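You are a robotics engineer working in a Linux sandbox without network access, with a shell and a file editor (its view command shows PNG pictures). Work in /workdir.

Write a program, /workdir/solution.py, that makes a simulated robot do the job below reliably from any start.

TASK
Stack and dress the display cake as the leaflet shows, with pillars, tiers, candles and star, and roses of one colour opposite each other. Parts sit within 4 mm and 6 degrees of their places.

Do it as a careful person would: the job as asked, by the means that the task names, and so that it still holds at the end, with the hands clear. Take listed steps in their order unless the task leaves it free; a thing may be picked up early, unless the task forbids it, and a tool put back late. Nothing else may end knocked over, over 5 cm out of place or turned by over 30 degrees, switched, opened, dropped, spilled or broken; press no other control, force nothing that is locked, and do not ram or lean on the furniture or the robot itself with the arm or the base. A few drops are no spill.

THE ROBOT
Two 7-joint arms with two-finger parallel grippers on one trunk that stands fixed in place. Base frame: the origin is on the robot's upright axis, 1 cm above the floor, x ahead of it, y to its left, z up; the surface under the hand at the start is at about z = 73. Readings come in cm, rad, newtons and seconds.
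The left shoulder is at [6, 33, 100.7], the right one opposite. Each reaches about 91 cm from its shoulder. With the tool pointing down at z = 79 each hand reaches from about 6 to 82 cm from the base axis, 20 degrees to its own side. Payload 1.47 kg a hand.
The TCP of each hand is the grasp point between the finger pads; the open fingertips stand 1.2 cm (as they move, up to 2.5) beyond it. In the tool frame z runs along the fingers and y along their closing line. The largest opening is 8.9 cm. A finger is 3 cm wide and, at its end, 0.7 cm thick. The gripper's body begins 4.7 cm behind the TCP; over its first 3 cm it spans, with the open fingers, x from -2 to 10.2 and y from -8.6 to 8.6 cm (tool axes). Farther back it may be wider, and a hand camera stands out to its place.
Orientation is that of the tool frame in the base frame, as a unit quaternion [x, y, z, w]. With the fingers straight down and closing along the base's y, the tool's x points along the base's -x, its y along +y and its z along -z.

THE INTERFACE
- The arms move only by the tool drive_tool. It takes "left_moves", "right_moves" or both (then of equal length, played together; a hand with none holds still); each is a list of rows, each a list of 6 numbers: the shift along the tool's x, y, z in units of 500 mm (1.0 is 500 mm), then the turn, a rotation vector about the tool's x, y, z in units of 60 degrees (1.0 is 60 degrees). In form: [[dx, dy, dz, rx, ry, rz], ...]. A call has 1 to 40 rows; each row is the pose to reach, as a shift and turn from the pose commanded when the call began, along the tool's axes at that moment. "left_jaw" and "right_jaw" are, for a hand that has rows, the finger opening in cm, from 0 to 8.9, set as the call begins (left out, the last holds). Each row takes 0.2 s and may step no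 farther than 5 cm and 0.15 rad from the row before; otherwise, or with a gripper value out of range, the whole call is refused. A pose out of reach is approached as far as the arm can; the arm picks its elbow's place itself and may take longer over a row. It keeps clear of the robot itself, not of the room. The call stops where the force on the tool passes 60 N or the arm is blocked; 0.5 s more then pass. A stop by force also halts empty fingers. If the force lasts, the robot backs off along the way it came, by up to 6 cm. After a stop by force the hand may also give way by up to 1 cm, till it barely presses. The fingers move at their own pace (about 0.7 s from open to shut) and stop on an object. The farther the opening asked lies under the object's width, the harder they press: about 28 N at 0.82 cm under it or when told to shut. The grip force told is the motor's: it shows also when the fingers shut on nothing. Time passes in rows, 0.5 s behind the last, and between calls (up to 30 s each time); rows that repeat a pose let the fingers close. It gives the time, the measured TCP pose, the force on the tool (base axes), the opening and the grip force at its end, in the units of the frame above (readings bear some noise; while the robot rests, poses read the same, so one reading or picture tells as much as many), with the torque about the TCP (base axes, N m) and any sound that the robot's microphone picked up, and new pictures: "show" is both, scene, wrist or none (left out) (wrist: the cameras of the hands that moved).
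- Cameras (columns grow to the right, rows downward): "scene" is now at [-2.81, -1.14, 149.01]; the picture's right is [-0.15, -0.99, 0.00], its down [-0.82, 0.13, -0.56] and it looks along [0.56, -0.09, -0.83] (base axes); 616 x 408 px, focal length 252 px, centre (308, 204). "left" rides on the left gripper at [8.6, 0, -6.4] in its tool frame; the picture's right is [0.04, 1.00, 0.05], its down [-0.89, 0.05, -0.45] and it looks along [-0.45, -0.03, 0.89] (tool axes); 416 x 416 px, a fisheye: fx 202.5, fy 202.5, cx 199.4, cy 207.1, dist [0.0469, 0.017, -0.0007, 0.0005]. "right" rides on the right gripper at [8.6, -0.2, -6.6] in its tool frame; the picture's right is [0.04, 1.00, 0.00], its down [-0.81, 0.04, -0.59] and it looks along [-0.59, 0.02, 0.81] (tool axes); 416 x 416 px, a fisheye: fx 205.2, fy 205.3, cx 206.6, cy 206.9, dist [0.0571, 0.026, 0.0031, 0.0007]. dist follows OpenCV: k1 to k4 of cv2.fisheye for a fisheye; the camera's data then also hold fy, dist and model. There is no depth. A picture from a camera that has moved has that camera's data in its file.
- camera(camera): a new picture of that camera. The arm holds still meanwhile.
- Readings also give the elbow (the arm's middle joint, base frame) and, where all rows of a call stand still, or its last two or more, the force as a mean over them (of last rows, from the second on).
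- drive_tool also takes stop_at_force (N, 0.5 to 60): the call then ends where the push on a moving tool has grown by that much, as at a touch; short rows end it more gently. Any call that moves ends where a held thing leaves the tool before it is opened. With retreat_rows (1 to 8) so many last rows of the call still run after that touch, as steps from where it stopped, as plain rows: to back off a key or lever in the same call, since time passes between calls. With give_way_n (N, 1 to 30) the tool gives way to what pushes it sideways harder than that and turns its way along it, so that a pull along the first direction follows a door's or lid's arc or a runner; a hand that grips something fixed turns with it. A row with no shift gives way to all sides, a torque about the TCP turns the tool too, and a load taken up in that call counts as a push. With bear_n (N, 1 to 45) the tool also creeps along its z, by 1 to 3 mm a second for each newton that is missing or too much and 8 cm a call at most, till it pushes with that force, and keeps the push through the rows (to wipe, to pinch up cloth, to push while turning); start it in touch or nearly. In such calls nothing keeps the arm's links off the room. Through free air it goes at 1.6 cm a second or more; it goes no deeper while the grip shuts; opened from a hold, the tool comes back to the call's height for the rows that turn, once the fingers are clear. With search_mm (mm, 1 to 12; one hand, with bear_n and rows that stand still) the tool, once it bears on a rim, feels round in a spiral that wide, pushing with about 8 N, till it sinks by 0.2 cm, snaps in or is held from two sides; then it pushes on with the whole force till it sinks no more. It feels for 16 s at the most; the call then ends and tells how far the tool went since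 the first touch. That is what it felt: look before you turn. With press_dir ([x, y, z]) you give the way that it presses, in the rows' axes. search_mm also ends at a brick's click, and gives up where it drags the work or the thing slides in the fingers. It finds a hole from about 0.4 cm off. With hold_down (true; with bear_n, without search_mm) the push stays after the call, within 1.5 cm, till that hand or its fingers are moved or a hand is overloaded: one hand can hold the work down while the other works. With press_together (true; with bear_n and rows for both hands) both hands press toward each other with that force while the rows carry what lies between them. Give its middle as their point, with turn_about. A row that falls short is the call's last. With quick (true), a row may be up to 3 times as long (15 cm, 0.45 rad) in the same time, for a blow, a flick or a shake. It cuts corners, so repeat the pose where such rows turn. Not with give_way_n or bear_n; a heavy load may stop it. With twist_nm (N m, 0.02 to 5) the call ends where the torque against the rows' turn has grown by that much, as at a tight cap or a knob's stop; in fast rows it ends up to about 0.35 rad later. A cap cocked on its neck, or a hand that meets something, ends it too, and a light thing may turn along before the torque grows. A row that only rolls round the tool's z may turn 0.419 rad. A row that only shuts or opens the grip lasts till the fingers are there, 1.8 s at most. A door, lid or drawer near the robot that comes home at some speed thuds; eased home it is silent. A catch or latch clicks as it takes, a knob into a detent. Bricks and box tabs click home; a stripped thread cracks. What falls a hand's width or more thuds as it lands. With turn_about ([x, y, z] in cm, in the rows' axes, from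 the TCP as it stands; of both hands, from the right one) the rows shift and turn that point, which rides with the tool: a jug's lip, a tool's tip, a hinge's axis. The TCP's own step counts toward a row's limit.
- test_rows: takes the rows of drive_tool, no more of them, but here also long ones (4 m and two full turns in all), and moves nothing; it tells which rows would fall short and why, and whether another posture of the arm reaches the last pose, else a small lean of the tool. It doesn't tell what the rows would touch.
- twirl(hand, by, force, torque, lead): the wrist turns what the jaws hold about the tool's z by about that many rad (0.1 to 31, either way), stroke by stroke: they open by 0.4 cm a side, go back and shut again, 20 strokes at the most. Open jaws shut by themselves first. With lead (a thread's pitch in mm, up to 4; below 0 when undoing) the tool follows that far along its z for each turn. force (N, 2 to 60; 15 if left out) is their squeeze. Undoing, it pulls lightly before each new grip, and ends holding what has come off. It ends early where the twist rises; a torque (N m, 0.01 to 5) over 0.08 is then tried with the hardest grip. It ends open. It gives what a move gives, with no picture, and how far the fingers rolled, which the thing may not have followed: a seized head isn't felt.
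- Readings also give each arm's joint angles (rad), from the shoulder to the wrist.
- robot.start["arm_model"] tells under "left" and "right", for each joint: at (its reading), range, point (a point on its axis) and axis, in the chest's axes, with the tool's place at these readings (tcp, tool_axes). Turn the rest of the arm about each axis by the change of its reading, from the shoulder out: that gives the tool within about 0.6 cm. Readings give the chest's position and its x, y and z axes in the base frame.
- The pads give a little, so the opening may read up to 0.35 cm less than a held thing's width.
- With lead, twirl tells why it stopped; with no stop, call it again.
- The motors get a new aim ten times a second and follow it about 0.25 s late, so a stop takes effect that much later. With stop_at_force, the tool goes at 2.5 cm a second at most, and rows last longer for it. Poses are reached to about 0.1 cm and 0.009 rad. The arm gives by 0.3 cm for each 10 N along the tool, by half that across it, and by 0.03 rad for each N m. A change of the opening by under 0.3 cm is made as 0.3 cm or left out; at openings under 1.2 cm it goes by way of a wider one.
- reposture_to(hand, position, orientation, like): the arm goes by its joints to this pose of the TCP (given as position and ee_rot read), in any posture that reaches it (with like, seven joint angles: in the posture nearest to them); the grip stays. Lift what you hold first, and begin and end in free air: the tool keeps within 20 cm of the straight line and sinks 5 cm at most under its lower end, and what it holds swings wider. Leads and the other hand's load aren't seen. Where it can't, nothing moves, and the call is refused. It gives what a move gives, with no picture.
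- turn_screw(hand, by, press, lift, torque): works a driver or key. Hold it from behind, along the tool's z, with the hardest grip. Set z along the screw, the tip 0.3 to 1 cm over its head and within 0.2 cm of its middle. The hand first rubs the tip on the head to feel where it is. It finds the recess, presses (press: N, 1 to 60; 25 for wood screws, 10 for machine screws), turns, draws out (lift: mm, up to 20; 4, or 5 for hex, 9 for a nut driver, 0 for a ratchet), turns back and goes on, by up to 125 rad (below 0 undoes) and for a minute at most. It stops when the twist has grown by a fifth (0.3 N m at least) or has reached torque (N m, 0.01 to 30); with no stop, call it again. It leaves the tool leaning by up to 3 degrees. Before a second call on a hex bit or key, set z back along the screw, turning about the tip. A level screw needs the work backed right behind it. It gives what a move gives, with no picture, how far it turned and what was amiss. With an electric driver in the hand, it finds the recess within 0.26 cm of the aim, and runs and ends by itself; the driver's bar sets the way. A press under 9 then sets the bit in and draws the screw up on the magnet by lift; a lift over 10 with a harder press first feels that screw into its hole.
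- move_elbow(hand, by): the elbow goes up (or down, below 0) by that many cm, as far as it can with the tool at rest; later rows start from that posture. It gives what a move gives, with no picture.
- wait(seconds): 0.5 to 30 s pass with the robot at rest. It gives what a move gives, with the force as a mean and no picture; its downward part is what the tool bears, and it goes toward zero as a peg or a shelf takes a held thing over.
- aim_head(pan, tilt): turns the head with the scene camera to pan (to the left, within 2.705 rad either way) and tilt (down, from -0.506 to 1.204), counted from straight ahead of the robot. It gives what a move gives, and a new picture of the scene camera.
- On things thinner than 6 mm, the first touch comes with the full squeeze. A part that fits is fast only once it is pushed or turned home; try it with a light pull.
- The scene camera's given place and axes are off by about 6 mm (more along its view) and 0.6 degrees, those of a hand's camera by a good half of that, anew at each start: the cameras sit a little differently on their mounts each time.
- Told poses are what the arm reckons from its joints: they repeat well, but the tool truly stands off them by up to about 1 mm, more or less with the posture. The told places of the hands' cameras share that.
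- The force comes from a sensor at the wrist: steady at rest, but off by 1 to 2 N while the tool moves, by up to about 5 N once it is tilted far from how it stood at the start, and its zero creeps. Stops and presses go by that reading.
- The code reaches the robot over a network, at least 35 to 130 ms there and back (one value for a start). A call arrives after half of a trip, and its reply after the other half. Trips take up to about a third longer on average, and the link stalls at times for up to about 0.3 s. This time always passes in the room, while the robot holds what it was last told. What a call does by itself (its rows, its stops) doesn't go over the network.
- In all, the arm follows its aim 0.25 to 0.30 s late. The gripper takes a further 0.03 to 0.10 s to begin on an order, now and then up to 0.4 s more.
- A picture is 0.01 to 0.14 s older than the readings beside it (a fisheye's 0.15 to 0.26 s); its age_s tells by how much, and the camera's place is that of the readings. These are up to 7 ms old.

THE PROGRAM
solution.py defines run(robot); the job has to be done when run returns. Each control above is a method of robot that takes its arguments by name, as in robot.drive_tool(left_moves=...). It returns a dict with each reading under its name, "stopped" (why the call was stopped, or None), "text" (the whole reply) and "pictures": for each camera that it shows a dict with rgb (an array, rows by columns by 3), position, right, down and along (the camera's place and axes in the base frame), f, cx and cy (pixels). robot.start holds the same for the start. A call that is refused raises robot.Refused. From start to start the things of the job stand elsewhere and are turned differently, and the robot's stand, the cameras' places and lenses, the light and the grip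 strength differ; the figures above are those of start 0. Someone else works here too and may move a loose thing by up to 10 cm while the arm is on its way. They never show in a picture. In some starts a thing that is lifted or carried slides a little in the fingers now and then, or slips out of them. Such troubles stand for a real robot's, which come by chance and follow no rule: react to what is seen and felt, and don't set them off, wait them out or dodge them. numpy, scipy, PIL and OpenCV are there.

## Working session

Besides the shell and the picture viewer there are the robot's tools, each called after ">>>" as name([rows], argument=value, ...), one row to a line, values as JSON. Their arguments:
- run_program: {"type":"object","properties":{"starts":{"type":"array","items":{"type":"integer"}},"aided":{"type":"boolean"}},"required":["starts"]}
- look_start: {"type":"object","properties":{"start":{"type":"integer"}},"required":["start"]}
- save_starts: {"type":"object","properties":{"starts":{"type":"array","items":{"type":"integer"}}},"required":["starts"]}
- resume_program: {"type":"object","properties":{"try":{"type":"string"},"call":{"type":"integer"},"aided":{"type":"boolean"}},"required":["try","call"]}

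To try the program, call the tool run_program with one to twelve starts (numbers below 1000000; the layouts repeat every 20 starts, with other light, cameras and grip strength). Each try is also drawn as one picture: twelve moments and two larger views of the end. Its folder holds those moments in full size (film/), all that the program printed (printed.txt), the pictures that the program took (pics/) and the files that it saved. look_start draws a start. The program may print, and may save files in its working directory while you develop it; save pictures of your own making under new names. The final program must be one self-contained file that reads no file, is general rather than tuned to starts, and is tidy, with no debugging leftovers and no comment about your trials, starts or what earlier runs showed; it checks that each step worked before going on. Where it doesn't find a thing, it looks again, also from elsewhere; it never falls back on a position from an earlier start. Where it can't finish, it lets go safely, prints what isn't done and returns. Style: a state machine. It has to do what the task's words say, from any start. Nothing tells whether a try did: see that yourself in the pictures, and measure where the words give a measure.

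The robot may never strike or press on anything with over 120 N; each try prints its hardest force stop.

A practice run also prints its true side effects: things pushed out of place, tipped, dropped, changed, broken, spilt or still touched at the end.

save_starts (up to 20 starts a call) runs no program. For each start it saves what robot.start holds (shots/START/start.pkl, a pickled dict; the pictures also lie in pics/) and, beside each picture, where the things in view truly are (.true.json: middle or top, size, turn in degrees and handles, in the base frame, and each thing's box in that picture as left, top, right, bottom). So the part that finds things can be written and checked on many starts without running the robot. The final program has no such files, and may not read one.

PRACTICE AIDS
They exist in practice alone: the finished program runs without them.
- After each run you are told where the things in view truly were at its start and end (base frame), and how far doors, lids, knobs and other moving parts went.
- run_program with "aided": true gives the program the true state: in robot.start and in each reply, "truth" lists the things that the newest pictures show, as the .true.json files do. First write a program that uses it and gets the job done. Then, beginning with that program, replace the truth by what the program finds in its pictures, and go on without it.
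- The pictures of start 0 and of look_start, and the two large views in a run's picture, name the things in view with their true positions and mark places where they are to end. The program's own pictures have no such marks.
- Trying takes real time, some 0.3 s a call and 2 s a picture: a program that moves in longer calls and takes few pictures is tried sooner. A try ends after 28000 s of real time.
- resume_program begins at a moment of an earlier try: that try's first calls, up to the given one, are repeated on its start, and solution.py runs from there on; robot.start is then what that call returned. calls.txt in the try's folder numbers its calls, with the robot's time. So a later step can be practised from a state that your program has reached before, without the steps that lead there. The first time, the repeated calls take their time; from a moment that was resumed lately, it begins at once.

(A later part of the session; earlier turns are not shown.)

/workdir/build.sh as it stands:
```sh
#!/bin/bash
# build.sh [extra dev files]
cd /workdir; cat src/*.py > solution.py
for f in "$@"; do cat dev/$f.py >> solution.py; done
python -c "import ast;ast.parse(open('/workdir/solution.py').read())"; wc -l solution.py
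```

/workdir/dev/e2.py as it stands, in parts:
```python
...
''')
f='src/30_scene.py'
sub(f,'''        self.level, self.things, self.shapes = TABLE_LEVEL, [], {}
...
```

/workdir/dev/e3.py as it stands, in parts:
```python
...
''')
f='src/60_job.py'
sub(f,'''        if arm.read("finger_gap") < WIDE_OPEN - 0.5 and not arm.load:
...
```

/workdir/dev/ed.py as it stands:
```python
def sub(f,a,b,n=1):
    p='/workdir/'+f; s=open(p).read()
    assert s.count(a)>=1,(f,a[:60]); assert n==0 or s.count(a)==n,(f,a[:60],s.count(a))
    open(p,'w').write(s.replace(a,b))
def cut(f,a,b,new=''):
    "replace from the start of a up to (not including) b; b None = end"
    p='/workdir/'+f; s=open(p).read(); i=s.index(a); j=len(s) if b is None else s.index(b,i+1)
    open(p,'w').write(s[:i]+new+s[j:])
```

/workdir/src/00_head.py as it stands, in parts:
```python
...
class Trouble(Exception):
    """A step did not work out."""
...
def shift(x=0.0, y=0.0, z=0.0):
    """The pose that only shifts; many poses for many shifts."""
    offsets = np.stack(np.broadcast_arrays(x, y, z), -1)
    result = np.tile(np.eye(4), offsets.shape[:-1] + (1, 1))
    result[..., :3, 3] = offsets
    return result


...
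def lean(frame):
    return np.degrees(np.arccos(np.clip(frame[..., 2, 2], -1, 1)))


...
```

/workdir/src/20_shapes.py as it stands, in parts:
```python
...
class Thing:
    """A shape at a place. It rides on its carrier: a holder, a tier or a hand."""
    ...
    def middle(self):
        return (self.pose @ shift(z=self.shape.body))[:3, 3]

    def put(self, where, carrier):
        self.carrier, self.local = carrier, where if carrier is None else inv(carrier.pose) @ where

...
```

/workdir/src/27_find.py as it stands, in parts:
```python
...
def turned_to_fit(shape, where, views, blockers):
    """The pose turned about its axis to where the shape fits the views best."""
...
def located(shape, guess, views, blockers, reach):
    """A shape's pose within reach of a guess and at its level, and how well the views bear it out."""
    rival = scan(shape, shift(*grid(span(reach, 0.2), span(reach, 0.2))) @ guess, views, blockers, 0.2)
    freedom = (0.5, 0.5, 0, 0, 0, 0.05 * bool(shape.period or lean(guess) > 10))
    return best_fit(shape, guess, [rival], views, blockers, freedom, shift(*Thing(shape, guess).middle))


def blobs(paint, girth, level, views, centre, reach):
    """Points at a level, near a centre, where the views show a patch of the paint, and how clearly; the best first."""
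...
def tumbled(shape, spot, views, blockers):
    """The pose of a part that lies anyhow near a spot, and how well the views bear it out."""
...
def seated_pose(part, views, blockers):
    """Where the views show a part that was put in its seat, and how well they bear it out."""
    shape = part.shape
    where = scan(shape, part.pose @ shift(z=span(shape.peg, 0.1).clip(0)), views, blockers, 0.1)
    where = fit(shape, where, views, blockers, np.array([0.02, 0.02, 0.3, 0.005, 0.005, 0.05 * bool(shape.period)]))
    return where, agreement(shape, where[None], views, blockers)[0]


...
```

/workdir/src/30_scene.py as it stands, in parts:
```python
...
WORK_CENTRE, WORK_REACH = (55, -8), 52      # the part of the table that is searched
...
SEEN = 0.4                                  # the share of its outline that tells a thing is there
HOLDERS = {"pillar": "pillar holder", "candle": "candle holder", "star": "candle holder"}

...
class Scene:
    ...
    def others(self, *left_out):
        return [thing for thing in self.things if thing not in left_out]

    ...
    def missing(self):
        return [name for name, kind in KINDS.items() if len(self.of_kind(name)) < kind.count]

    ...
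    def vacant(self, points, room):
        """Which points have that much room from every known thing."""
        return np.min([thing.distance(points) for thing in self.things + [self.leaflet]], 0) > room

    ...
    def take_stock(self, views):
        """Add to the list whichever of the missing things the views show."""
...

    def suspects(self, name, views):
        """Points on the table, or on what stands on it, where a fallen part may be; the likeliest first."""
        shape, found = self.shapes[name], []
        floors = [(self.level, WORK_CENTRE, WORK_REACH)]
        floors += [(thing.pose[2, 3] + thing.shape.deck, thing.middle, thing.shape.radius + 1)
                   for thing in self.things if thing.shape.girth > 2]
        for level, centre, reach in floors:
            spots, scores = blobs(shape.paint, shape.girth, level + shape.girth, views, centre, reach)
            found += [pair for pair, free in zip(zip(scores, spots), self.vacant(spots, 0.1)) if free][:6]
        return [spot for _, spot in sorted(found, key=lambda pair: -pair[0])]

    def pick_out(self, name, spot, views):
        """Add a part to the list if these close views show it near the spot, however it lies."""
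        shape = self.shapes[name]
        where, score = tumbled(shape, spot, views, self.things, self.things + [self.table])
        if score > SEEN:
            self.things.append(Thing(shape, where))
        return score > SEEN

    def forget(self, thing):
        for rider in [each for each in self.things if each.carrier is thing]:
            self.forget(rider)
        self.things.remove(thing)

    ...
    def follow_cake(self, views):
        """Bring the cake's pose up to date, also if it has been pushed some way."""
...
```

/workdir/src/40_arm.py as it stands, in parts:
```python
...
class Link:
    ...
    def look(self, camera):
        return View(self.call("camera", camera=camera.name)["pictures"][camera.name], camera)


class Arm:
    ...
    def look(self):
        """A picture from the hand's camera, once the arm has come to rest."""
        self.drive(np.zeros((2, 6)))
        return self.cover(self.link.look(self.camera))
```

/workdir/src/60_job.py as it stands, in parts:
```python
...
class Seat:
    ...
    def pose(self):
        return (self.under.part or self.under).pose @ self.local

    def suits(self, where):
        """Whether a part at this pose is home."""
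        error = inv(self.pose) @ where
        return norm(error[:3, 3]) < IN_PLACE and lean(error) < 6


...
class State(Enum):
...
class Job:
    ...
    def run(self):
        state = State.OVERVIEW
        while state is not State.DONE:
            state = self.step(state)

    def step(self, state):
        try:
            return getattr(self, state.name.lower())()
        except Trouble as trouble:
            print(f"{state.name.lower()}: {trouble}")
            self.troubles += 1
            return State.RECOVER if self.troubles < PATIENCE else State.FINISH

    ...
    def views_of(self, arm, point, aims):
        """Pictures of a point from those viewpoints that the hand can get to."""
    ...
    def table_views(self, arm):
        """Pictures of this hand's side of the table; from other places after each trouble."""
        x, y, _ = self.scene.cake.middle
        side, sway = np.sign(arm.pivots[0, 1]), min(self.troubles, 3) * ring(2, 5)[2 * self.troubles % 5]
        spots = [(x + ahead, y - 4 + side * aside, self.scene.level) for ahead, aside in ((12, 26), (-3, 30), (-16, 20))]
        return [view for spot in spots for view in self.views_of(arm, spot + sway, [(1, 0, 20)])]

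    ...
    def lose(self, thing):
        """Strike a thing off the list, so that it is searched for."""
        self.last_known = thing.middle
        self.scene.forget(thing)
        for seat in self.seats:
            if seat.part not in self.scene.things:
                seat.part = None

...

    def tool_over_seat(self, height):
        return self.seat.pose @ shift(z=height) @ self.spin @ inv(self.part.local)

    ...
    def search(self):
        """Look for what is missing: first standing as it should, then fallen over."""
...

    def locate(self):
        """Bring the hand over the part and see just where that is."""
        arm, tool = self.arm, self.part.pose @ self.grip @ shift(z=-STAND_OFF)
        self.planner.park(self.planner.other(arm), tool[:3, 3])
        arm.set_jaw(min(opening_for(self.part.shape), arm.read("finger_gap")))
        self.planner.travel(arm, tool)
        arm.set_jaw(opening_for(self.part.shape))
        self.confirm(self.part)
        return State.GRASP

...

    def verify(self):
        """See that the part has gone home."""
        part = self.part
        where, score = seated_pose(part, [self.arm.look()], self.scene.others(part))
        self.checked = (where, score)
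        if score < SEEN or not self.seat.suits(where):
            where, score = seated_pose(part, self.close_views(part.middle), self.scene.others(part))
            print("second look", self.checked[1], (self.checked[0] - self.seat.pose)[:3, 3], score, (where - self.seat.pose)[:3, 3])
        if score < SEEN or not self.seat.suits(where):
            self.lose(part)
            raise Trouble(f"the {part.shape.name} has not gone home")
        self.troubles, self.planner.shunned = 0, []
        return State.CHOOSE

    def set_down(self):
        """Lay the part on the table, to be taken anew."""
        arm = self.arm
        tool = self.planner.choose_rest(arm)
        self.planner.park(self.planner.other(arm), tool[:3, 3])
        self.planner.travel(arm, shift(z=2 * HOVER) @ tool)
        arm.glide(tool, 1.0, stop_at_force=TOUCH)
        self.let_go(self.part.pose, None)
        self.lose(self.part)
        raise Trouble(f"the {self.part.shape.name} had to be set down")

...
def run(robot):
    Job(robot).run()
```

```bash
cd /workdir && cat dev/lab.py dev/tr.py dev/ed.py dev/t29.py dev/both.sh dev/ov.py dev/ob.py dev/tt.py dev/ms.py; ls runs; cat shots/0/pics/*scene*.true.json | head -c 1500
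```

```text
import glob, sys, time
import logs
exec(''.join(open(f).read() for f in sorted(glob.glob('/workdir/src/*.py'))))
exec(open('/workdir/dev/harness.py').read())
np.set_printoptions(precision=2,suppress=True,linewidth=170)
def get(run):
    L=logs.load(run); cams={c:Camera(c,np.eye(4),np.ones(3)) for c in('scene','left','right')}; V=[]
    for i,tag,c,p,rd,tr in logs.shots(L):
        v=View(p,cams[c]); v.i,v.tag,v.rd,v.truth=i,tag,rd,tr
        v.tools={h:pose(rd[h+'_position'],Rotation.from_quat(rd[h+'_ee_rot']).as_matrix()) for h in('left','right')}
        if c!='scene':
            v.tool=v.tools[c]
            for hull in hand_hulls(rd[c+'_finger_gap']): v.cover(apply(v.tool,hull))
        V.append(v)
    for e in L:
        if e[0]=='note' and e[2]=='cams':
            for c,(m,g) in e[3]['v'].items(): cams[c].mount,cams[c].gains=m,g
    return L,V,cams
def truths(V):
    th={}
    for v in V:
        for t in v.truth or []:
            if t['name'] in NAMES: th[(t['name'],round(t['centre'][0]/2),round(t['centre'][1]/2))]=t
    return list(th.values())
def tpose(t): return shift(*t['centre'][:2],t['foot_top_z'][0])@turn('z',t['yaw'])
def overlay(v,items,size=400,blockers=(),crop=True,gam=0.7,mask=False):
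    uv=[v.project(apply(P,Outline(sh,P,v,[b for b in blockers if norm(b.pose-P)>1e-6]).points)) for sh,P in items]; uv=np.vstack(uv) if uv else np.zeros((0,2))
    if crop and len(uv): m=(uv.max(0)+uv.min(0))/2; w=(uv.max(0)-uv.min(0)).max()*.68+8
    else: m=np.array(v.rgb.shape[1::-1])/2; w=208
    k=size/2/w*(1 if v.fisheye is None else -1)
    src=v.rgb*v.camera.gains
    if mask: src=src+(1-v.usable[...,None])*np.array([0,0,.25])
    im=cv2.warpAffine(src[...,::-1].astype(np.float32),np.array([[k,0,size/2-k*m[0]],[0,k,size/2-k*m[1]]]),(size,size),flags=cv2.INTER_CUBIC)
    im=(255*im.clip(0,1)**gam).astype(np.uint8)
    for p in size/2+k*(uv-m):
        x,y=np.round(p).astype(int)
        if 0<=x<size and 0<=y<size: im[y:y+2,x:x+2]=(0,255,0)
    cv2.putText(im,f'{v.i} {v.tag}',(3,12),0,0.4,(0,255,255),1)
    return im
SURV=['007_start0']+[f'008_start{i}' for i in range(1,13)]+[f'009_start{i}' for i in range(13,18)]+['007_start18','009_start19']
def surveyed(run):
    import pickle
    S={**pickle.load(open('scenes0.pkl','rb')),**pickle.load(open('scenes1.pkl','rb'))}
    L,V,cams=get(run); sc,c2=S[run]
    for h in cams: cams[h].mount,cams[h].gains=c2[h].mount,c2[h].gains
    return sc,V
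def state_at(L,i,after=True):
    rng=range(i,len(L)) if after else range(i,-1,-1)
    return next(L[j][3] for j in rng if L[j][0]=='note' and L[j][2]=='state')
_SH={}
def things_of(st):
    k=st['scale']
    if k not in _SH: _SH[k]={n:Shape(n,k) for n in KINDS}
    T=[Thing(_SH[k][n],P) for n,P,c in st['things']]
    return T,(T[st['part']] if st['part'] is not None else None)
def reading(L,i):
    rd={}
    for x in L[:i+1]:
        if x[0]!='note' and 'refused' not in x[3]: rd.update(x[3])
    return rd
_surveyed=surveyed
def surveyed(run):
    sc,V=_surveyed(run); sc.table=Thing(Solid((200,200,0,-100,0)),shift(z=sc.__dict__['level']))
    sc.shapes={n:Shape(n,sc.cake.shape.scale) for n in KINDS}
    for t in sc.things: t.shape=sc.shapes[t.shape.name]
    return sc,V
"tr.py run from to : compact trace"
from lab import *
L=logs.load(sys.argv[1]); a,b=int(sys.argv[2]),int(sys.argv[3]); pat=sys.argv[4] if len(sys.argv)>4 else ''
import re
for i,(n,tag,kw,r) in enumerate(L):
    if not a<=i<=b or not re.search(pat,tag): continue
    if n=='note':
        if kw=='state' and r['part'] is not None and r['state'] in('AIM','CROSS_CHECK','INSERT','VERIFY','GRASP','LOCATE','PRESS'):
            P=r['things'][r['part']][1]; print(i,r['state'],'->',r['next'],'part',P[:3,3],'lean',lean(P).round(1),'vs seat',(P-r['seat'])[:3,3])
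        continue
    if 'refused' in r: print(i,tag,n,'REFUSED',r['refused'][:150]); continue
    if n=='camera': continue
    h=kw.get('hand') or ('left' if 'left_moves' in kw else 'right')
    print(i,tag[:14],n[:5],h[0],round(r['clock']),np.array(r[h+'_position']),'F',np.array(r.get(h+'_mean force') or r[h+'_contact_force']).round(1),'g',r[h+'_finger_gap'],r[h+'_finger_force'],(r['stopped'] or '')[:60])
def sub(f,a,b,n=1):
    p='/workdir/'+f; s=open(p).read()
    assert s.count(a)>=1,(f,a[:60]); assert n==0 or s.count(a)==n,(f,a[:60],s.count(a))
    open(p,'w').write(s.replace(a,b))
def cut(f,a,b,new=''):
    "replace from the start of a up to (not including) b; b None = end"
    p='/workdir/'+f; s=open(p).read(); i=s.index(a); j=len(s) if b is None else s.index(b,i+1)
    open(p,'w').write(s[:i]+new+s[j:])
"tumbled on close views"
from lab import *
import os
jobs=[]
for run in sys.argv[2].split(','):
    L,V,cams=get(run); grp=[]
    for a,b in zip(V,V[1:]+[None]):
        if a.tag.startswith('close'):
            grp.append(a)
            if b is None or b.tag!=a.tag: jobs.append((run,state_at(L,a.i),grp)); grp=[]
ims=[]
for run,st,vs in jobs[int(sys.argv[1])::2]:
    T,_=things_of(st); name=vs[0].tag[6:]; sh=_SH[st['scale']][name] if '_SH' in globals() else Shape(name,st['scale'])
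    ts=[t for v in vs for t in v.truth if NAMES.get(t['name'])==name and t['tilt']>8]
    if not ts: continue
    t=ts[0]; t0=time.time(); sp,_=blobs(sh.paint,sh.girth,t['foot_top_z'][0]+sh.girth,vs,t['centre'],5)
    P,s=tumbled(sh,sp[0],vs,T); print(run,name,len(vs),'spot',sp[0]-t['centre'],'err',(P@shift(z=sh.height/2))[:3,3]-t['centre'],lean(P).round(),t['tilt'],round(s,2),round(time.time()-t0))
    ims+=[overlay(v,[(sh,P)],300,T) for v in vs[:2]]
if ims: logs.sheet(ims,4,f'/workdir/pics/m{sys.argv[1]}.png')
#!/bin/bash
cd /workdir/dev; export OMP_NUM_THREADS=1 OPENBLAS_NUM_THREADS=1; s=$1; shift
python $s 0 "$@" > o0.txt 2>&1 & python $s 1 "$@" > o1.txt 2>&1; wait; cat o0.txt o1.txt | grep -v '\^\^\^' | cut -c1-260
"ov.py run[,run] regex cols size [margin]: overlays of the current part"
from lab import *
import re
ims=[]
for run in sys.argv[1].split(','):
    L,V,cams=get(run)
    for v in V:
        if re.search(sys.argv[2],f'{v.i} {v.tag} {v.camera.name}'):
            st=state_at(L,v.i); T,p=things_of(st)
            if p is None: st=state_at(L,v.i,False); T,p=things_of(st)
            elif st['things'][st['part']][2]:
                j=max(j for j in range(v.i,[k for k,e in enumerate(L) if e[3] is st][0]) if L[j][0]!='note'); rd={}
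                for e in L[:j+1]:
                    if e[0]!='note': rd.update(e[3])
                h=st['arm']; p.local=v.tools[h]@inv(pose(rd[h+'_position'],Rotation.from_quat(rd[h+'_ee_rot']).as_matrix()))@p.local
            ims.append(overlay(v,[(p.shape,p.pose)],int(sys.argv[4]),T,crop=len(sys.argv)<6))
logs.sheet(ims,int(sys.argv[3]))
"ob.py cols size run:i,i run:i : overlays of part and all near things"
from lab import *
ims=[]
for spec in sys.argv[3:]:
    run,idx=spec.split(':'); L,V,cams=get(run)
    for i in map(int,idx.split(',')):
        v=[x for x in V if x.i<=i][-1]; st=state_at(L,v.i); T,p=things_of(st); S=st['seat'][:3,3]
        base=[t for t in T if t is not p and 'tier' in t.shape.name and t.pose[2,3]<S[2]-.5 and norm((t.middle-S)[:2])<9][-1:]
        base=[max([t for t in T if t is not p and 'tier' in t.shape.name and t.pose[2,3]<S[2]-.5 and norm((t.middle-S)[:2])<9],key=lambda t:t.pose[2,3])]
        ims.append(overlay(v,[(t.shape,t.pose) for t in [p]+base],int(sys.argv[2]),T))
        o=f'{run} {v.i} '
        for q in [p]+base:
            c=(q.pose@shift(z=q.shape.height/2))[:3,3]; ts=[t for t in v.truth or [] if NAMES.get(t['name'])==q.shape.name]
            t=min(ts,key=lambda t:norm(np.array(t['centre'])-c),default=None); o+=f"| est {c} {lean(q.pose):.0f} {heading(q.pose):.1f} true {t and (t['centre'],t['tilt'],t['yaw'])}"
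        print(o)
logs.sheet(ims,int(sys.argv[1]))
"tt.py run regex : estimate vs truth for the current part at each picture"
from lab import *
import re
for run in sys.argv[1].split(','):
    L,V,cams=get(run); print('==',run)
    for v in V:
        if re.search(sys.argv[2],f'{v.i} {v.tag}'):
            st=state_at(L,v.i); T,p=things_of(st)
            if p is None: continue
            c=(p.pose@shift(z=p.shape.height/2))[:3,3]
            ts=[t for t in v.truth if NAMES.get(t['name'])==p.shape.name]
            cake=[t for t in v.truth if t['name']=='bottom cake tier']
            if ts:
                t=min(ts,key=lambda t:norm(np.array(t['centre'])-c))
                print(v.i,v.tag,st['arm'][0],'est',c,'lean',lean(p.pose).round(1),'yaw',heading(p.pose).round(1),'| true',t['centre'],t['tilt'],t['yaw'],'| cake est',T[0].pose[:2,3],heading(T[0].pose).round(1),cake and (cake[0]['centre'][:2],cake[0]['yaw']))
"ms.py run from to : the stops of insertions"
from lab import *
L=logs.load(sys.argv[1]); a,b=int(sys.argv[2]),int(sys.argv[3])
for i,(n,tag,kw,r) in enumerate(L):
    if a<=i<=b and n=='drive_tool' and tag.startswith('insert') and (r['stopped'] or L[i+1][0]=='note' and L[i+1][3]['next']=='RELEASE'):
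        j=max(j for j in range(i) if L[j][0]=='note' and L[j][2]=='state'); st=L[j][3]; h=st['arm']; T,p=things_of(st)
        tp=lambda rd:pose(rd[h+'_position'],Rotation.from_quat(rd[h+'_ee_rot']).as_matrix())
        P=tp(r)@inv(tp(reading(L,j)))@p.pose; d=(P-st['seat'])[:3,3]-(0,0,p.shape.peg)
        print(i,tag[7:10],'leg',i-j-1,'tip',P[:2,3],'off',d,'F',np.array(r[h+'_contact_force'])-reading(L,j)[h+'_contact_force'],(r['stopped'] or '')[8:18],len(kw[h+'_moves']))
002_start1
003_start0
004_start0
005_start0
006_start0
007_start0
007_start18
008_start1
008_start10
008_start11
008_start12
008_start2
008_start3
008_start4
008_start5
008_start6
008_start7
008_start8
008_start9
009_start13
009_start14
009_start15
009_start16
009_start17
009_start19
010_start11
010_start16
010_start3
011_start1
011_start2
011_start3
011_start4
011_start5
011_start7
012_start1
012_start2
012_start3
012_start4
012_start5
012_start6
{"time_s": 0.0, "things": [{"name": "bottom cake tier", "centre": [55.7, -5.3, 76.9], "size": [22.1, 22.1, 7.8], "yaw": -65.0, "tilt": 0, "foot_top_z": [73.0, 80.8], "box": [266, 163, 324, 218]}, {"name": "cake pillar", "centre": [55.7, 24.0, 78.6], "size": [2.0, 2.0, 9.2], "yaw": -153.0, "tilt": 0, "foot_top_z": [74.0, 83.2], "box": [205, 185, 216, 199]}, {"name": "cake pillar", "centre": [61.9, 25.0, 78.6], "size": [2.0, 2.0, 9.2], "yaw": 179.0, "tilt": 0, "foot_top_z": [74.0, 83.2]}, {"name": "cake pillar", "centre": [56.6, 17.8, 78.6], "size": [2.0, 2.0, 9.2], "yaw": -95.0, "tilt": 0, "foot_top_z": [74.0, 83.2], "box": [225, 180, 234, 194]}, {"name": "cake pillar", "centre": [62.9, 18.7, 78.6], "size": [2.0, 2.0, 9.2], "yaw": 89.0, "tilt": 0, "foot_top_z": [74.0, 83.2], "box": [222, 168, 231, 181]}, {"name": "yellow sugar rose", "centre": [42.9, -27.1, 75.0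], "size": [2.9, 2.9, 3.9], "yaw": -172.0, "tilt": 0, "foot_top_z": [73.0, 76.9], "box": [356, 206, 365, 214]}, {"name": "red sugar rose", "centre": [41.6, -10.3, 75.0], "size": [2.9, 2.9, 3.9], "yaw": -150.0, "tilt": 0, "foot_top_z": [73.0, 76.9], "box": [310, 215, 319, 224]}, {"name": "yellow sugar rose", "centre": [59.3, -34.9, 75.0], "size": [2.9, 2.9, 3.9], "yaw": -92.0, "tilt": 0, "foot_top_z": [73.0, 76.9], "box": [364, 169, 372, 177]}, {"name": "red sugar rose", "centre": [38.7, -34.6, 75.0], "size": [2.9, 2.9, 3.9], "yaw": 40.0, "tilt": 0, "foot_top_z": [73.0, 76.9], "box": [381, 213, 390, 221]}, {"name": "midd
```

View /workdir/start0/pics/000_scene.png

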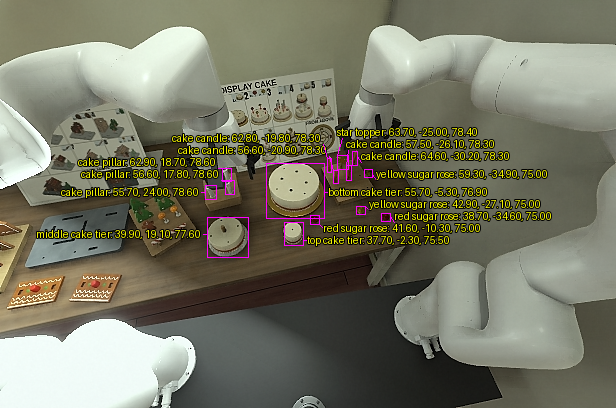

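```bash
cd /workdir/dev && python - <<'E'
from ed import *
sub('src/30_scene.py',"tumbled(shape, spot, views, self.things, self.things + [self.table])","tumbled(shape, spot, views, self.things)")
E
cat job_run.py | head -50; cat logs.py
```

```text
class DevJob(Job):
    def snapshot(self):
        sc = self.scene
        return dict(things=[(t.shape.name, t.pose.copy(), getattr(t.carrier, 'side', None)) for t in sc.things],
                    part=sc.things.index(self.part) if self.part in sc.things else None, arm=self.arm and self.arm.side,
                    seat=self.seat and self.seat.pose, scale=sc.cake and sc.cake.shape.scale, level=sc.level, grip=self.grip,
                    checked=getattr(self, 'checked', None), time=_time.time())

    def step(self, state):
        px = self.link.robot
        px.tag = state.name.lower() + ' ' + (self.part.shape.name if self.part else '')
        before = self.part and self.part.local
        nxt = super().step(state)
        px.note('state', dict(self.snapshot(), state=state.name, next=nxt.name))
        if (state.name, nxt.name) == ('INSERT', 'AIM'):
            print('miss', len(px.log), self.part.shape.name[:3], end='; ')
        if (state.name, nxt.name) == ('AIM', 'CARRY'):
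            print('slid', len(px.log), self.part.shape.name[:3], np.round((self.part.local - before)[:3, 3], 2), end='; ')
        if state is State.SURVEY:
            px.note('cams', {'v': {a.side: (a.camera.mount, a.camera.gains) for a in self.arms}})
            sc = self.scene
            px.note('room', dict(leaflet=(sc.leaflet.pose, sc.leaflet.shape.extent[1]), wall=sc.wall, known_to=sc.known_to))
        return nxt

    def search(self):
        px, sc = self.link.robot, self.scene
        views, truth = [], []
        for arm in self.arms:
            views += self.views_of(arm, sc.cake.middle, [(2, 0, 26)] * 2)
            truth += px.truth
            views += self.table_views(arm)
            truth += px.truth
        sc.follow_cake(views)
        sc.take_stock(views)
        for t in truth:
            n = NAMES.get(t['name'])
            if n in sc.missing() and all(norm(x.pose[:2, 3] - t['centre'][:2]) > 1 for x in sc.of_kind(n)):
                print('LOST', n, t['centre'], t['tilt'])
                px.tag = 'close ' + n
                self.close_views(np.array(t['centre']))
                object.__setattr__(KINDS[n], 'count', KINDS[n].count - 1)
                self.seats.remove(self.seat)
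                if n in ('pillar', 'middle tier', 'top tier'):
                    return State.FINISH
        return State.FINISH if sc.missing() else State.CHOOSE


def run(robot):
import pickle, cv2, numpy as np, glob, re, sys
def load(run):
    L=pickle.load(open(f'/workdir/runs/{run}/log.pkl','rb'))
    for e in L:
        if isinstance(e[3],dict):
            for p in (e[3].get('pictures') or {}).values(): p['rgb']=cv2.imdecode(p['rgb'],1)
    return L
def shots(L):
    "list of (index, tag, camera, picture, reading, truth)"
    rd={}; out=[]
    for i,(name,tag,kw,r) in enumerate(L):
        if name=='note' or 'refused' in r: continue
        rd={**rd,**r}
        for c,p in (r.get('pictures') or {}).items(): out.append((i,tag,c,p,rd,r.get('truth')))
    return out
def sheet(ims,cols,out='/workdir/pics/m.png'):
    H=max(i.shape[0] for i in ims);W=max(i.shape[1] for i in ims)
    ims=[cv2.copyMakeBorder(i,0,H-i.shape[0],0,W-i.shape[1],0) for i in ims]
    while len(ims)%cols: ims.append(ims[0]*0)
    cv2.imwrite(out,np.vstack([np.hstack(ims[i:i+cols]) for i in range(0,len(ims),cols)]))
if __name__=='__main__':
    ims=[]
    for run in sys.argv[1].split(','):
      for i,tag,c,p,rd,tr in shots(load(run)):
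        if re.search(sys.argv[2],f'{i} {tag} {c}'):
            im=p['rgb'][...,::-1]
            im=im[::-1,::-1] if c!='scene' else im[:,100:516]
            if len(sys.argv)>5:
                x0,y0,x1,y1=map(int,sys.argv[5].split(',')); im=im[y0:y1,x0:x1]
            sc=float(sys.argv[4]); im=cv2.resize(im,None,fx=sc,fy=sc,interpolation=cv2.INTER_CUBIC if sc>=1 else cv2.INTER_AREA); cv2.putText(im,f'{i} {tag} {c[0]}',(3,14),0,0.45,(0,255,0),1); ims.append(im)
    sheet(ims,int(sys.argv[3]))
```

```bash
cd /workdir/dev && cat > e4.py <<'E'
from ed import *
cut('src/30_scene.py','    def suspects(','    def forget(','''    def suspects(self, name, views, near):
        """Points on the table, or on what stands on it, where a fallen part may be; the likeliest first."""
        shape, found = self.shapes[name], []
        floors = [(self.level, WORK_CENTRE, WORK_REACH)]
        floors += [(thing.pose[2, 3] + thing.shape.deck, thing.middle, thing.shape.radius + 1)
                   for thing in self.things if thing.shape.girth > 2]
        for level, centre, reach in floors:
            spots, scores = blobs(shape.paint, shape.girth, level + shape.girth, views, centre, reach)
            scores = scores / (25 + norm((spots - near)[:, :2], axis=1))
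            found += [pair for pair, free in zip(zip(scores, spots), self.vacant(spots, 0.1)) if free]
        spots = []
        for _, spot in sorted(found, key=lambda pair: -pair[0]):
            if all(norm(spot - other) > shape.height / 3 for other in spots):
                spots.append(spot)
        return spots

    def pick_out(self, name, spot, views):
        """Add a part to the list if these close views show it near the spot, however it lies."""
        shape = self.shapes[name]
        spots, _ = blobs(shape.paint, shape.girth, spot[2], views, spot, 3)
        for spot in spots[self.vacant(spots, 0.1)][:1]:
            where, score = tumbled(shape, spot, views, self.things)
            if shape.holes and lean(where) < 5:
                where, score = located(shape, turned_to_fit(shape, shift(*where[:3, 3]), views, self.things),
                                       views, self.things, 0.2)
            if score > SURE and self.vacant(Thing(shape, where).middle[None], 0.3 * shape.girth)[0]:
                self.things.append(Thing(shape, where))
                return True
        return False

''')
sub('src/30_scene.py','HOLDERS = {','SURE = 0.55                                 # the same, where nothing else speaks for it\nHOLDERS = {')
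cut('src/60_job.py','    def search(self)','    def locate(self)','''    def search(self):
        """Look for what is missing: in a seat, standing as at the start, and last fallen over."""
        scene, views = self.scene, []
        near = scene.cake.middle if self.last_known is None else self.last_known
        for arm in self.arms:
            views += self.views_of(arm, near, [(2, 0, 16)] * 2) + self.views_of(arm, scene.cake.middle, [(2, 0, 26)] * 2)
            views += self.table_views(arm)
        scene.follow_cake(views)
        for seat in self.seats:
            if seat.under.part and not seat.part and seat.shape.name in scene.missing():
                part = Thing(seat.shape, seat.local, seat.under.part)
                if seated_pose(part, views, scene.things)[1] > SEEN:
                    self.settle(part, seat, self.close_views(part.middle))
        scene.take_stock(views)
        for name in scene.missing():
            for spot in [] if name in HOLDERS.values() else scene.suspects(name, views, near)[:2 + self.troubles]:
                if scene.pick_out(name, spot, self.close_views(spot)):
                    break
        if scene.missing():
            raise Trouble(f"not found: {', '.join(scene.missing())}")
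        return State.CHOOSE

''')
sub('src/60_job.py','    def tool_over_seat(','''    def settle(self, part, seat, views):
        """List a part as the views show it at a seat: home, or loose and to be taken anew, or not at all."""
        where, score = seated_pose(part, views, self.scene.things)
        if score > SEEN:
            self.scene.things.append(part)
            if seat.suits(where):
                seat.part = part
            else:
                part.put(where, part.carrier)

    def tool_over_seat(''')
cut('src/60_job.py','    def verify(self)','    def set_down(self)','''    def verify(self):
        """See that the part has gone home; in doubt, look from more sides."""
        part, seat = self.part, self.seat
        where, score = seated_pose(part, [self.arm.look()], self.scene.others(part))
        if score < SEEN or not seat.suits(where):
            views = self.close_views(part.middle)
            self.lose(part)
            self.settle(part, seat, views)
        if seat.part is None:
            raise Trouble(f"the {part.shape.name} has not gone home")
        self.troubles, self.planner.shunned = 0, []
        return State.CHOOSE

''')
cut('dev/job_run.py','    def search(self)','def run(robot)','''    def settle(self, part, seat, views):
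        super().settle(part, seat, views)
        print('settle', len(self.link.robot.log), part.shape.name, bool(seat.part), end='; ')

    def close_views(self, point):
        px = self.link.robot
        tag, px.tag = px.tag, 'close ' + px.tag
        try:
            return super().close_views(point)
        finally:
            px.tag = tag


''')
sub('dev/job_run.py',"        nxt = super().step(state)\n","        n = len(px.log)\n        nxt = super().step(state)\n        if nxt is State.RECOVER:\n            print('  @', n, len(px.log), end='; ')\n")
E
python e4.py && cd .. && ./build.sh harness job_run
```

```text
1880 solution.py
```

>>> run_program(starts=[1,3,6,7,16], aided=true)

```text
start 1: the program ran to its end; ended at 1157 s after 633 calls; force stops 0; side effects: none; picture: runs/013_start1/film.png
truly, at the start (base frame, cm): bottom cake tier middle [58.2, -5.3, 78.5], turned -91.0 degrees; cake pillar middle [41.5, 22.2, 80.0], turned -78.0 degrees; cake pillar middle [47.2, 23.1, 80.0], turned 68.0 degrees; cake pillar middle [42.5, 16.5, 80.0], turned -47.0 degrees; cake pillar middle [48.1, 17.4, 80.0], turned -58.0 degrees; yellow sugar rose middle [76.6, -25.3, 76.7], turned 45.0 degrees; red sugar rose middle [71.7, 0.3, 76.7], turned -132.0 degrees; yellow sugar rose middle [75.0, -5.9, 76.7], turned 33.0 degrees; red sugar rose middle [76.4, -31.3, 76.7], turned 26.0 degrees; middle cake tier middle [59.1, 18.0, 79.1], turned -69.0 degrees; top cake tier middle [39.8, 5.0, 77.2], turned -47.0 degrees; cake candle middle [57.9, -20.4, 79.8], turned 4.0 degrees; cake candle middle [57.9, -25.2, 79.8], turned -32.0 degrees; cake candle middle [63.7, -20.5, 79.8], turned -41.0 degrees; cake candle middle [63.6, -30.1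, 79.8], turned 137.0 degrees; star topper middle [63.6, -25.3, 79.8], turned 31.0 degrees
truly, at the end (base frame, cm): bottom cake tier middle [58.2, -5.3, 78.5], turned -91.0 degrees; cake pillar middle [55.2, -8.1, 82.9], turned 79.0 degrees; cake pillar middle [55.3, -2.4, 82.9], turned -62.0 degrees; red sugar rose middle [58.1, -11.7, 82.1], turned -111.0 degrees; yellow sugar rose middle [51.8, -5.2, 82.1], turned -1.0 degrees; red sugar rose middle [58.3, 1.1, 82.1], turned -2.0 degrees; middle cake tier middle [58.1, -5.3, 90.3], turned -1.0 degrees; top cake tier middle [58.0, -5.3, 94.0], turned -49.0 degrees; cake candle middle [58.0, -9.3, 94.1], turned -56.0 degrees; cake candle middle [58.2, -1.3, 94.1], turned 87.0 degrees; cake candle middle [54.2, -5.2, 94.1], turned -27.0 degrees; cake candle middle [62.0, -5.4, 94.1], turned 167.0 degrees; star topper middle [58.0, -5.4, 98.6], turned 88.0 degrees; candy stick middle [46.4, 42.1, 78.3], turned 10.0 degrees; lollipop middle [53.7, 36.5, 78.9], turned -87.0 degrees; lollipop middle [53.4, 41.2, 78.9], turned -87.0 degrees
grasp: the middle tier is no longer where it was
  @ 403 407; settle 636 candle True; The cake is stacked and dressed.

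start 3: the program ran to its end; ended at 970 s after 557 calls; force stops 0; side effects: none; picture: runs/013_start3/film.png
truly, at the start (base frame, cm): bottom cake tier middle [52.0, -7.2, 76.6], turned -97.0 degrees; cake pillar middle [60.3, 14.3, 78.1], turned -75.0 degrees; cake pillar middle [66.1, 14.3, 78.1], turned -59.0 degrees; cake pillar middle [60.3, 8.5, 78.1], turned -74.0 degrees; cake pillar middle [66.1, 8.5, 78.1], turned -118.0 degrees; yellow sugar rose middle [65.5, -21.6, 74.9], turned 93.0 degrees; red sugar rose middle [34.9, -31.1, 74.9], turned 33.0 degrees; yellow sugar rose middle [29.6, -6.3, 74.9], turned -26.0 degrees; red sugar rose middle [41.8, -39.0, 74.9], turned 89.0 degrees; middle cake tier middle [45.8, 19.1, 77.2], turned -78.0 degrees; top cake tier middle [35.4, -17.2, 75.3], turned 179.0 degrees; cake candle middle [46.7, -22.7, 77.9], turned -61.0 degrees; cake candle middle [47.4, -27.4, 77.9], turned -19.0 degrees; cake candle middle [52.4, -21.9, 77.9], turned -146.0 degrees; cake candle middle [53.8, -31.4, 77.9], turned 163.0 degrees; star topper middle [53.1, -26.6, 77.9], turned -102.0 degrees
truly, at the end (base frame, cm): bottom cake tier middle [52.0, -7.2, 76.6], turned -97.0 degrees; cake pillar middle [54.5, -10.4, 81.0], turned -82.0 degrees; cake pillar middle [48.7, -9.7, 81.0], turned -77.0 degrees; cake pillar middle [49.4, -4.1, 81.0], turned -111.0 degrees; red sugar rose middle [52.7, -1.0, 80.2], turned 37.0 degrees; yellow sugar rose middle [45.6, -6.5, 80.2], turned -19.0 degrees; red sugar rose middle [51.2, -13.5, 80.2], turned 107.0 degrees; middle cake tier middle [51.9, -7.2, 88.3], turned -96.0 degrees; top cake tier middle [51.9, -7.2, 92.1], turned 177.0 degrees; cake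 candle middle [55.8, -7.7, 92.2], turned -121.0 degrees; cake candle middle [52.4, -3.3, 92.2], turned -94.0 degrees; cake candle middle [51.5, -11.1, 92.2], turned -175.0 degrees; cake candle middle [48.0, -6.8, 92.2], turned -137.0 degrees; star topper middle [51.8, -7.3, 96.6], turned -96.0 degrees; lollipop middle [44.1, 35.1, 77.1], turned -130.0 degrees; lollipop middle [47.1, 38.7, 77.1], turned -130.0 degrees
The cake is stacked and dressed.

start 6: the program ran to its end; ended at 928 s after 565 calls; force stops 0; side effects: none; picture: runs/013_start6/film.png
truly, at the start (base frame, cm): bottom cake tier middle [57.2, -8.9, 78.3], turned -87.0 degrees; cake pillar middle [57.6, -25.8, 79.8], turned -51.0 degrees; cake pillar middle [62.8, -28.3, 79.8], turned -169.0 degrees; cake pillar middle [55.1, -30.9, 79.8], turned -41.0 degrees; cake pillar middle [60.3, -33.5, 79.8], turned -122.0 degrees; yellow sugar rose middle [39.3, -3.6, 76.5], turned -67.0 degrees; red sugar rose middle [71.0, -8.3, 76.5], turned 166.0 degrees; yellow sugar rose middle [53.3, -45.1, 76.5], turned 171.0 degrees; red sugar rose middle [44.4, -25.9, 76.5], turned 29.0 degrees; middle cake tier middle [48.2, 15.6, 78.9], turned -48.0 degrees; top cake tier middle [37.9, -40.0, 76.9], turned -137.0 degrees; cake candle middle [69.0, 12.7, 79.5], turned 84.0 degrees; cake candle middle [65.8, 9.0, 79.5], turned 142.0 degrees; cake candle middle [73.3, 8.9, 79.5], turned 51.0 degrees; cake candle middle [67.0, 1.6, 79.5], turned 24.0 degrees; star topper middle [70.2, 5.3, 79.6], turned -37.0 degrees
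truly, at the end (base frame, cm): bottom cake tier middle [57.2, -8.9, 78.3], turned -87.0 degrees; cake pillar middle [54.2, -6.2, 82.7], turned -52.0 degrees; cake pillar middle [54.5, -11.8, 82.7], turned -166.0 degrees; yellow sugar rose middle [63.5, -8.6, 81.9], turned -75.0 degrees; red sugar rose middle [57.0, -2.5, 81.9], turned -41.0 degrees; yellow sugar rose middle [50.9, -9.2, 81.9], turned 172.0 degrees; red sugar rose middle [57.6, -15.2, 81.9], turned 36.0 degrees; middle cake tier middle [57.2, -8.9, 90.0], turned -87.0 degrees; top cake tier middle [57.2, -8.9, 93.7], turned -154.0 degrees; cake candle middle [61.1, -8.6, 93.8], turned 83.0 degrees; cake candle middle [57.0, -5.0, 93.8], turned 110.0 degrees; cake candle middle [57.5, -12.8, 93.8], turned -41.0 degrees; cake candle middle [53.3, -9.1, 93.8], turned 128.0 degrees; star topper middle [57.2, -8.9, 98.3], turned -86.0 degrees; candy stick middle [50.2, 36.7, 78.1], turned 34.0 degrees; lollipop middle [57.2, 34.9, 78.8], turned -94.0 degrees
The cake is stacked and dressed.

start 7: the program ran to its end; ended at 1039 s after 573 calls; force stops 0; side effects: none; picture: runs/013_start7/film.png
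truly, at the start (base frame, cm): bottom cake tier middle [50.4, -1.1, 77.8], turned -105.0 degrees; cake pillar middle [48.2, 26.6, 79.5], turned -76.0 degrees; cake pillar middle [54.1, 24.3, 79.5], turned -161.0 degrees; cake pillar middle [45.9, 20.8, 79.5], turned -106.0 degrees; cake pillar middle [51.8, 18.4, 79.5], turned 150.0 degrees; yellow sugar rose middle [53.0, -40.5, 75.9], turned -5.0 degrees; red sugar rose middle [40.2, -40.5, 75.9], turned -89.0 degrees; yellow sugar rose middle [25.3, -15.9, 75.9], turned -114.0 degrees; red sugar rose middle [32.4, -14.2, 75.9], turned -10.0 degrees; middle cake tier middle [33.3, 20.3, 78.5], turned 92.0 degrees; top cake tier middle [32.2, -24.3, 76.3], turned 6.0 degrees; cake candle middle [49.1, -18.0, 79.2], turned 130.0 degrees; cake candle middle [48.9, -23.3, 79.2], turned 28.0 degrees; cake candle middle [55.4, -18.2, 79.2], turned 125.0 degrees; cake candle middle [55.1, -28.8, 79.2], turned -23.0 degrees; star topper middle [55.3, -23.5, 79.3], turned -107.0 degrees
truly, at the end (base frame, cm): bottom cake tier middle [50.4, -1.1, 77.8], turned -105.0 degrees; cake pillar middle [46.5, -3.3, 82.6], turned -90.0 degrees; cake pillar middle [52.6, -4.9, 82.6], turned -114.0 degrees; yellow sugar rose middle [43.7, 0.8, 81.8], turned 89.0 degrees; red sugar rose middle [48.6, -7.8, 81.8], turned -70.0 degrees; yellow sugar rose middle [57.1, -2.9, 81.8], turned -115.0 degrees; red sugar rose middle [52.3, 5.7, 81.8], turned -10.0 degrees; middle cake tier middle [50.4, -1.1, 90.7], turned 74.0 degrees; top cake tier middle [50.3, -1.1, 94.8], turned -15.0 degrees; cake candle middle [51.6, 3.2, 95.0], turned 146.0 degrees; cake candle middle [49.3, -5.2, 95.0], turned 119.0 degrees; cake candle middle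 [54.6, -2.2, 95.0], turned 50.0 degrees; cake candle middle [46.3, 0.1, 95.0], turned 37.0 degrees; star topper middle [50.3, -1.0, 99.9], turned -106.0 degrees; lollipop middle [36.6, 37.9, 77.3], turned -81.0 degrees; lollipop middle [37.2, 33.8, 77.3], turned -81.0 degrees
grasp: the fingers missed the top tier
  @ 446 452; The cake is stacked and dressed.

start 16: the program ran to its end; ended at 1207 s after 715 calls; force stops 0; side effects: none; picture: runs/013_start16/film.png
truly, at the start (base frame, cm): bottom cake tier middle [49.3, -3.6, 78.2], turned -106.0 degrees; cake pillar middle [41.5, -24.6, 79.7], turned -71.0 degrees; cake pillar middle [47.0, -22.7, 79.7], turned 120.0 degrees; cake pillar middle [43.4, -30.2, 79.7], turned 92.0 degrees; cake pillar middle [48.9, -28.3, 79.7], turned -54.0 degrees; red sugar rose middle [32.4, 4.0, 76.4], turned -91.0 degrees; yellow sugar rose middle [61.8, -30.6, 76.4], turned 26.0 degrees; red sugar rose middle [29.2, -34.5, 76.4], turned -89.0 degrees; yellow sugar rose middle [33.8, -10.4, 76.4], turned -36.0 degrees; middle cake tier middle [38.7, 25.0, 78.8], turned -49.0 degrees; top cake tier middle [26.2, -16.7, 76.8], turned 142.0 degrees; cake candle middle [62.6, 18.9, 79.4], turned -170.0 degrees; cake candle middle [57.7, 18.3, 79.4], turned -65.0 degrees; cake candle middle [63.3, 13.0, 79.4], turned 131.0 degrees; cake candle middle [53.6, 11.9, 79.4], turned 125.0 degrees; star topper middle [58.4, 12.4, 79.5], turned 48.0 degrees
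truly, at the end (base frame, cm): bottom cake tier middle [49.3, -3.6, 78.2], turned -106.0 degrees; cake pillar middle [51.3, -7.2, 82.6], turned -84.0 degrees; cake pillar middle [45.6, -5.5, 82.6], turned -64.0 degrees; yellow sugar rose middle [51.2, 2.6, 81.8], turned 28.0 degrees; red sugar rose middle [43.1, -1.7, 81.8], turned -25.0 degrees; yellow sugar rose middle [47.5, -9.7, 81.8], turned -35.0 degrees; middle cake tier middle [49.3, -3.6, 90.1], turned -107.0 degrees; top cake tier middle [49.3, -3.6, 94.0], turned 138.0 degrees; cake candle middle [53.2, -4.7, 94.1], turned 153.0 degrees; cake candle middle [50.4, 0.2, 94.1], turned -43.0 degrees; cake candle middle [45.4, -2.5, 94.1], turned 107.0 degrees; cake candle middle [48.1, -7.4, 94.1], turned -168.0 degrees; star topper middle [49.3, -3.6, 98.6], turned 74.0 degrees; lollipop middle [37.5, 37.6, 78.2], turned -112.0 degrees; lollipop middle [39.2, 41.6, 78.2], turned -112.0 degrees; candy stick middle [33.7, 45.2, 77.7], turned -1.0 degrees
settle 231 red rose True; grasp: the left hand was stopped on its way out
  @ 411 420; grasp: the left hand was stopped on its way out
  @ 479 488; miss 667 can; miss 675 can; The cake is stacked and dressed.
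```

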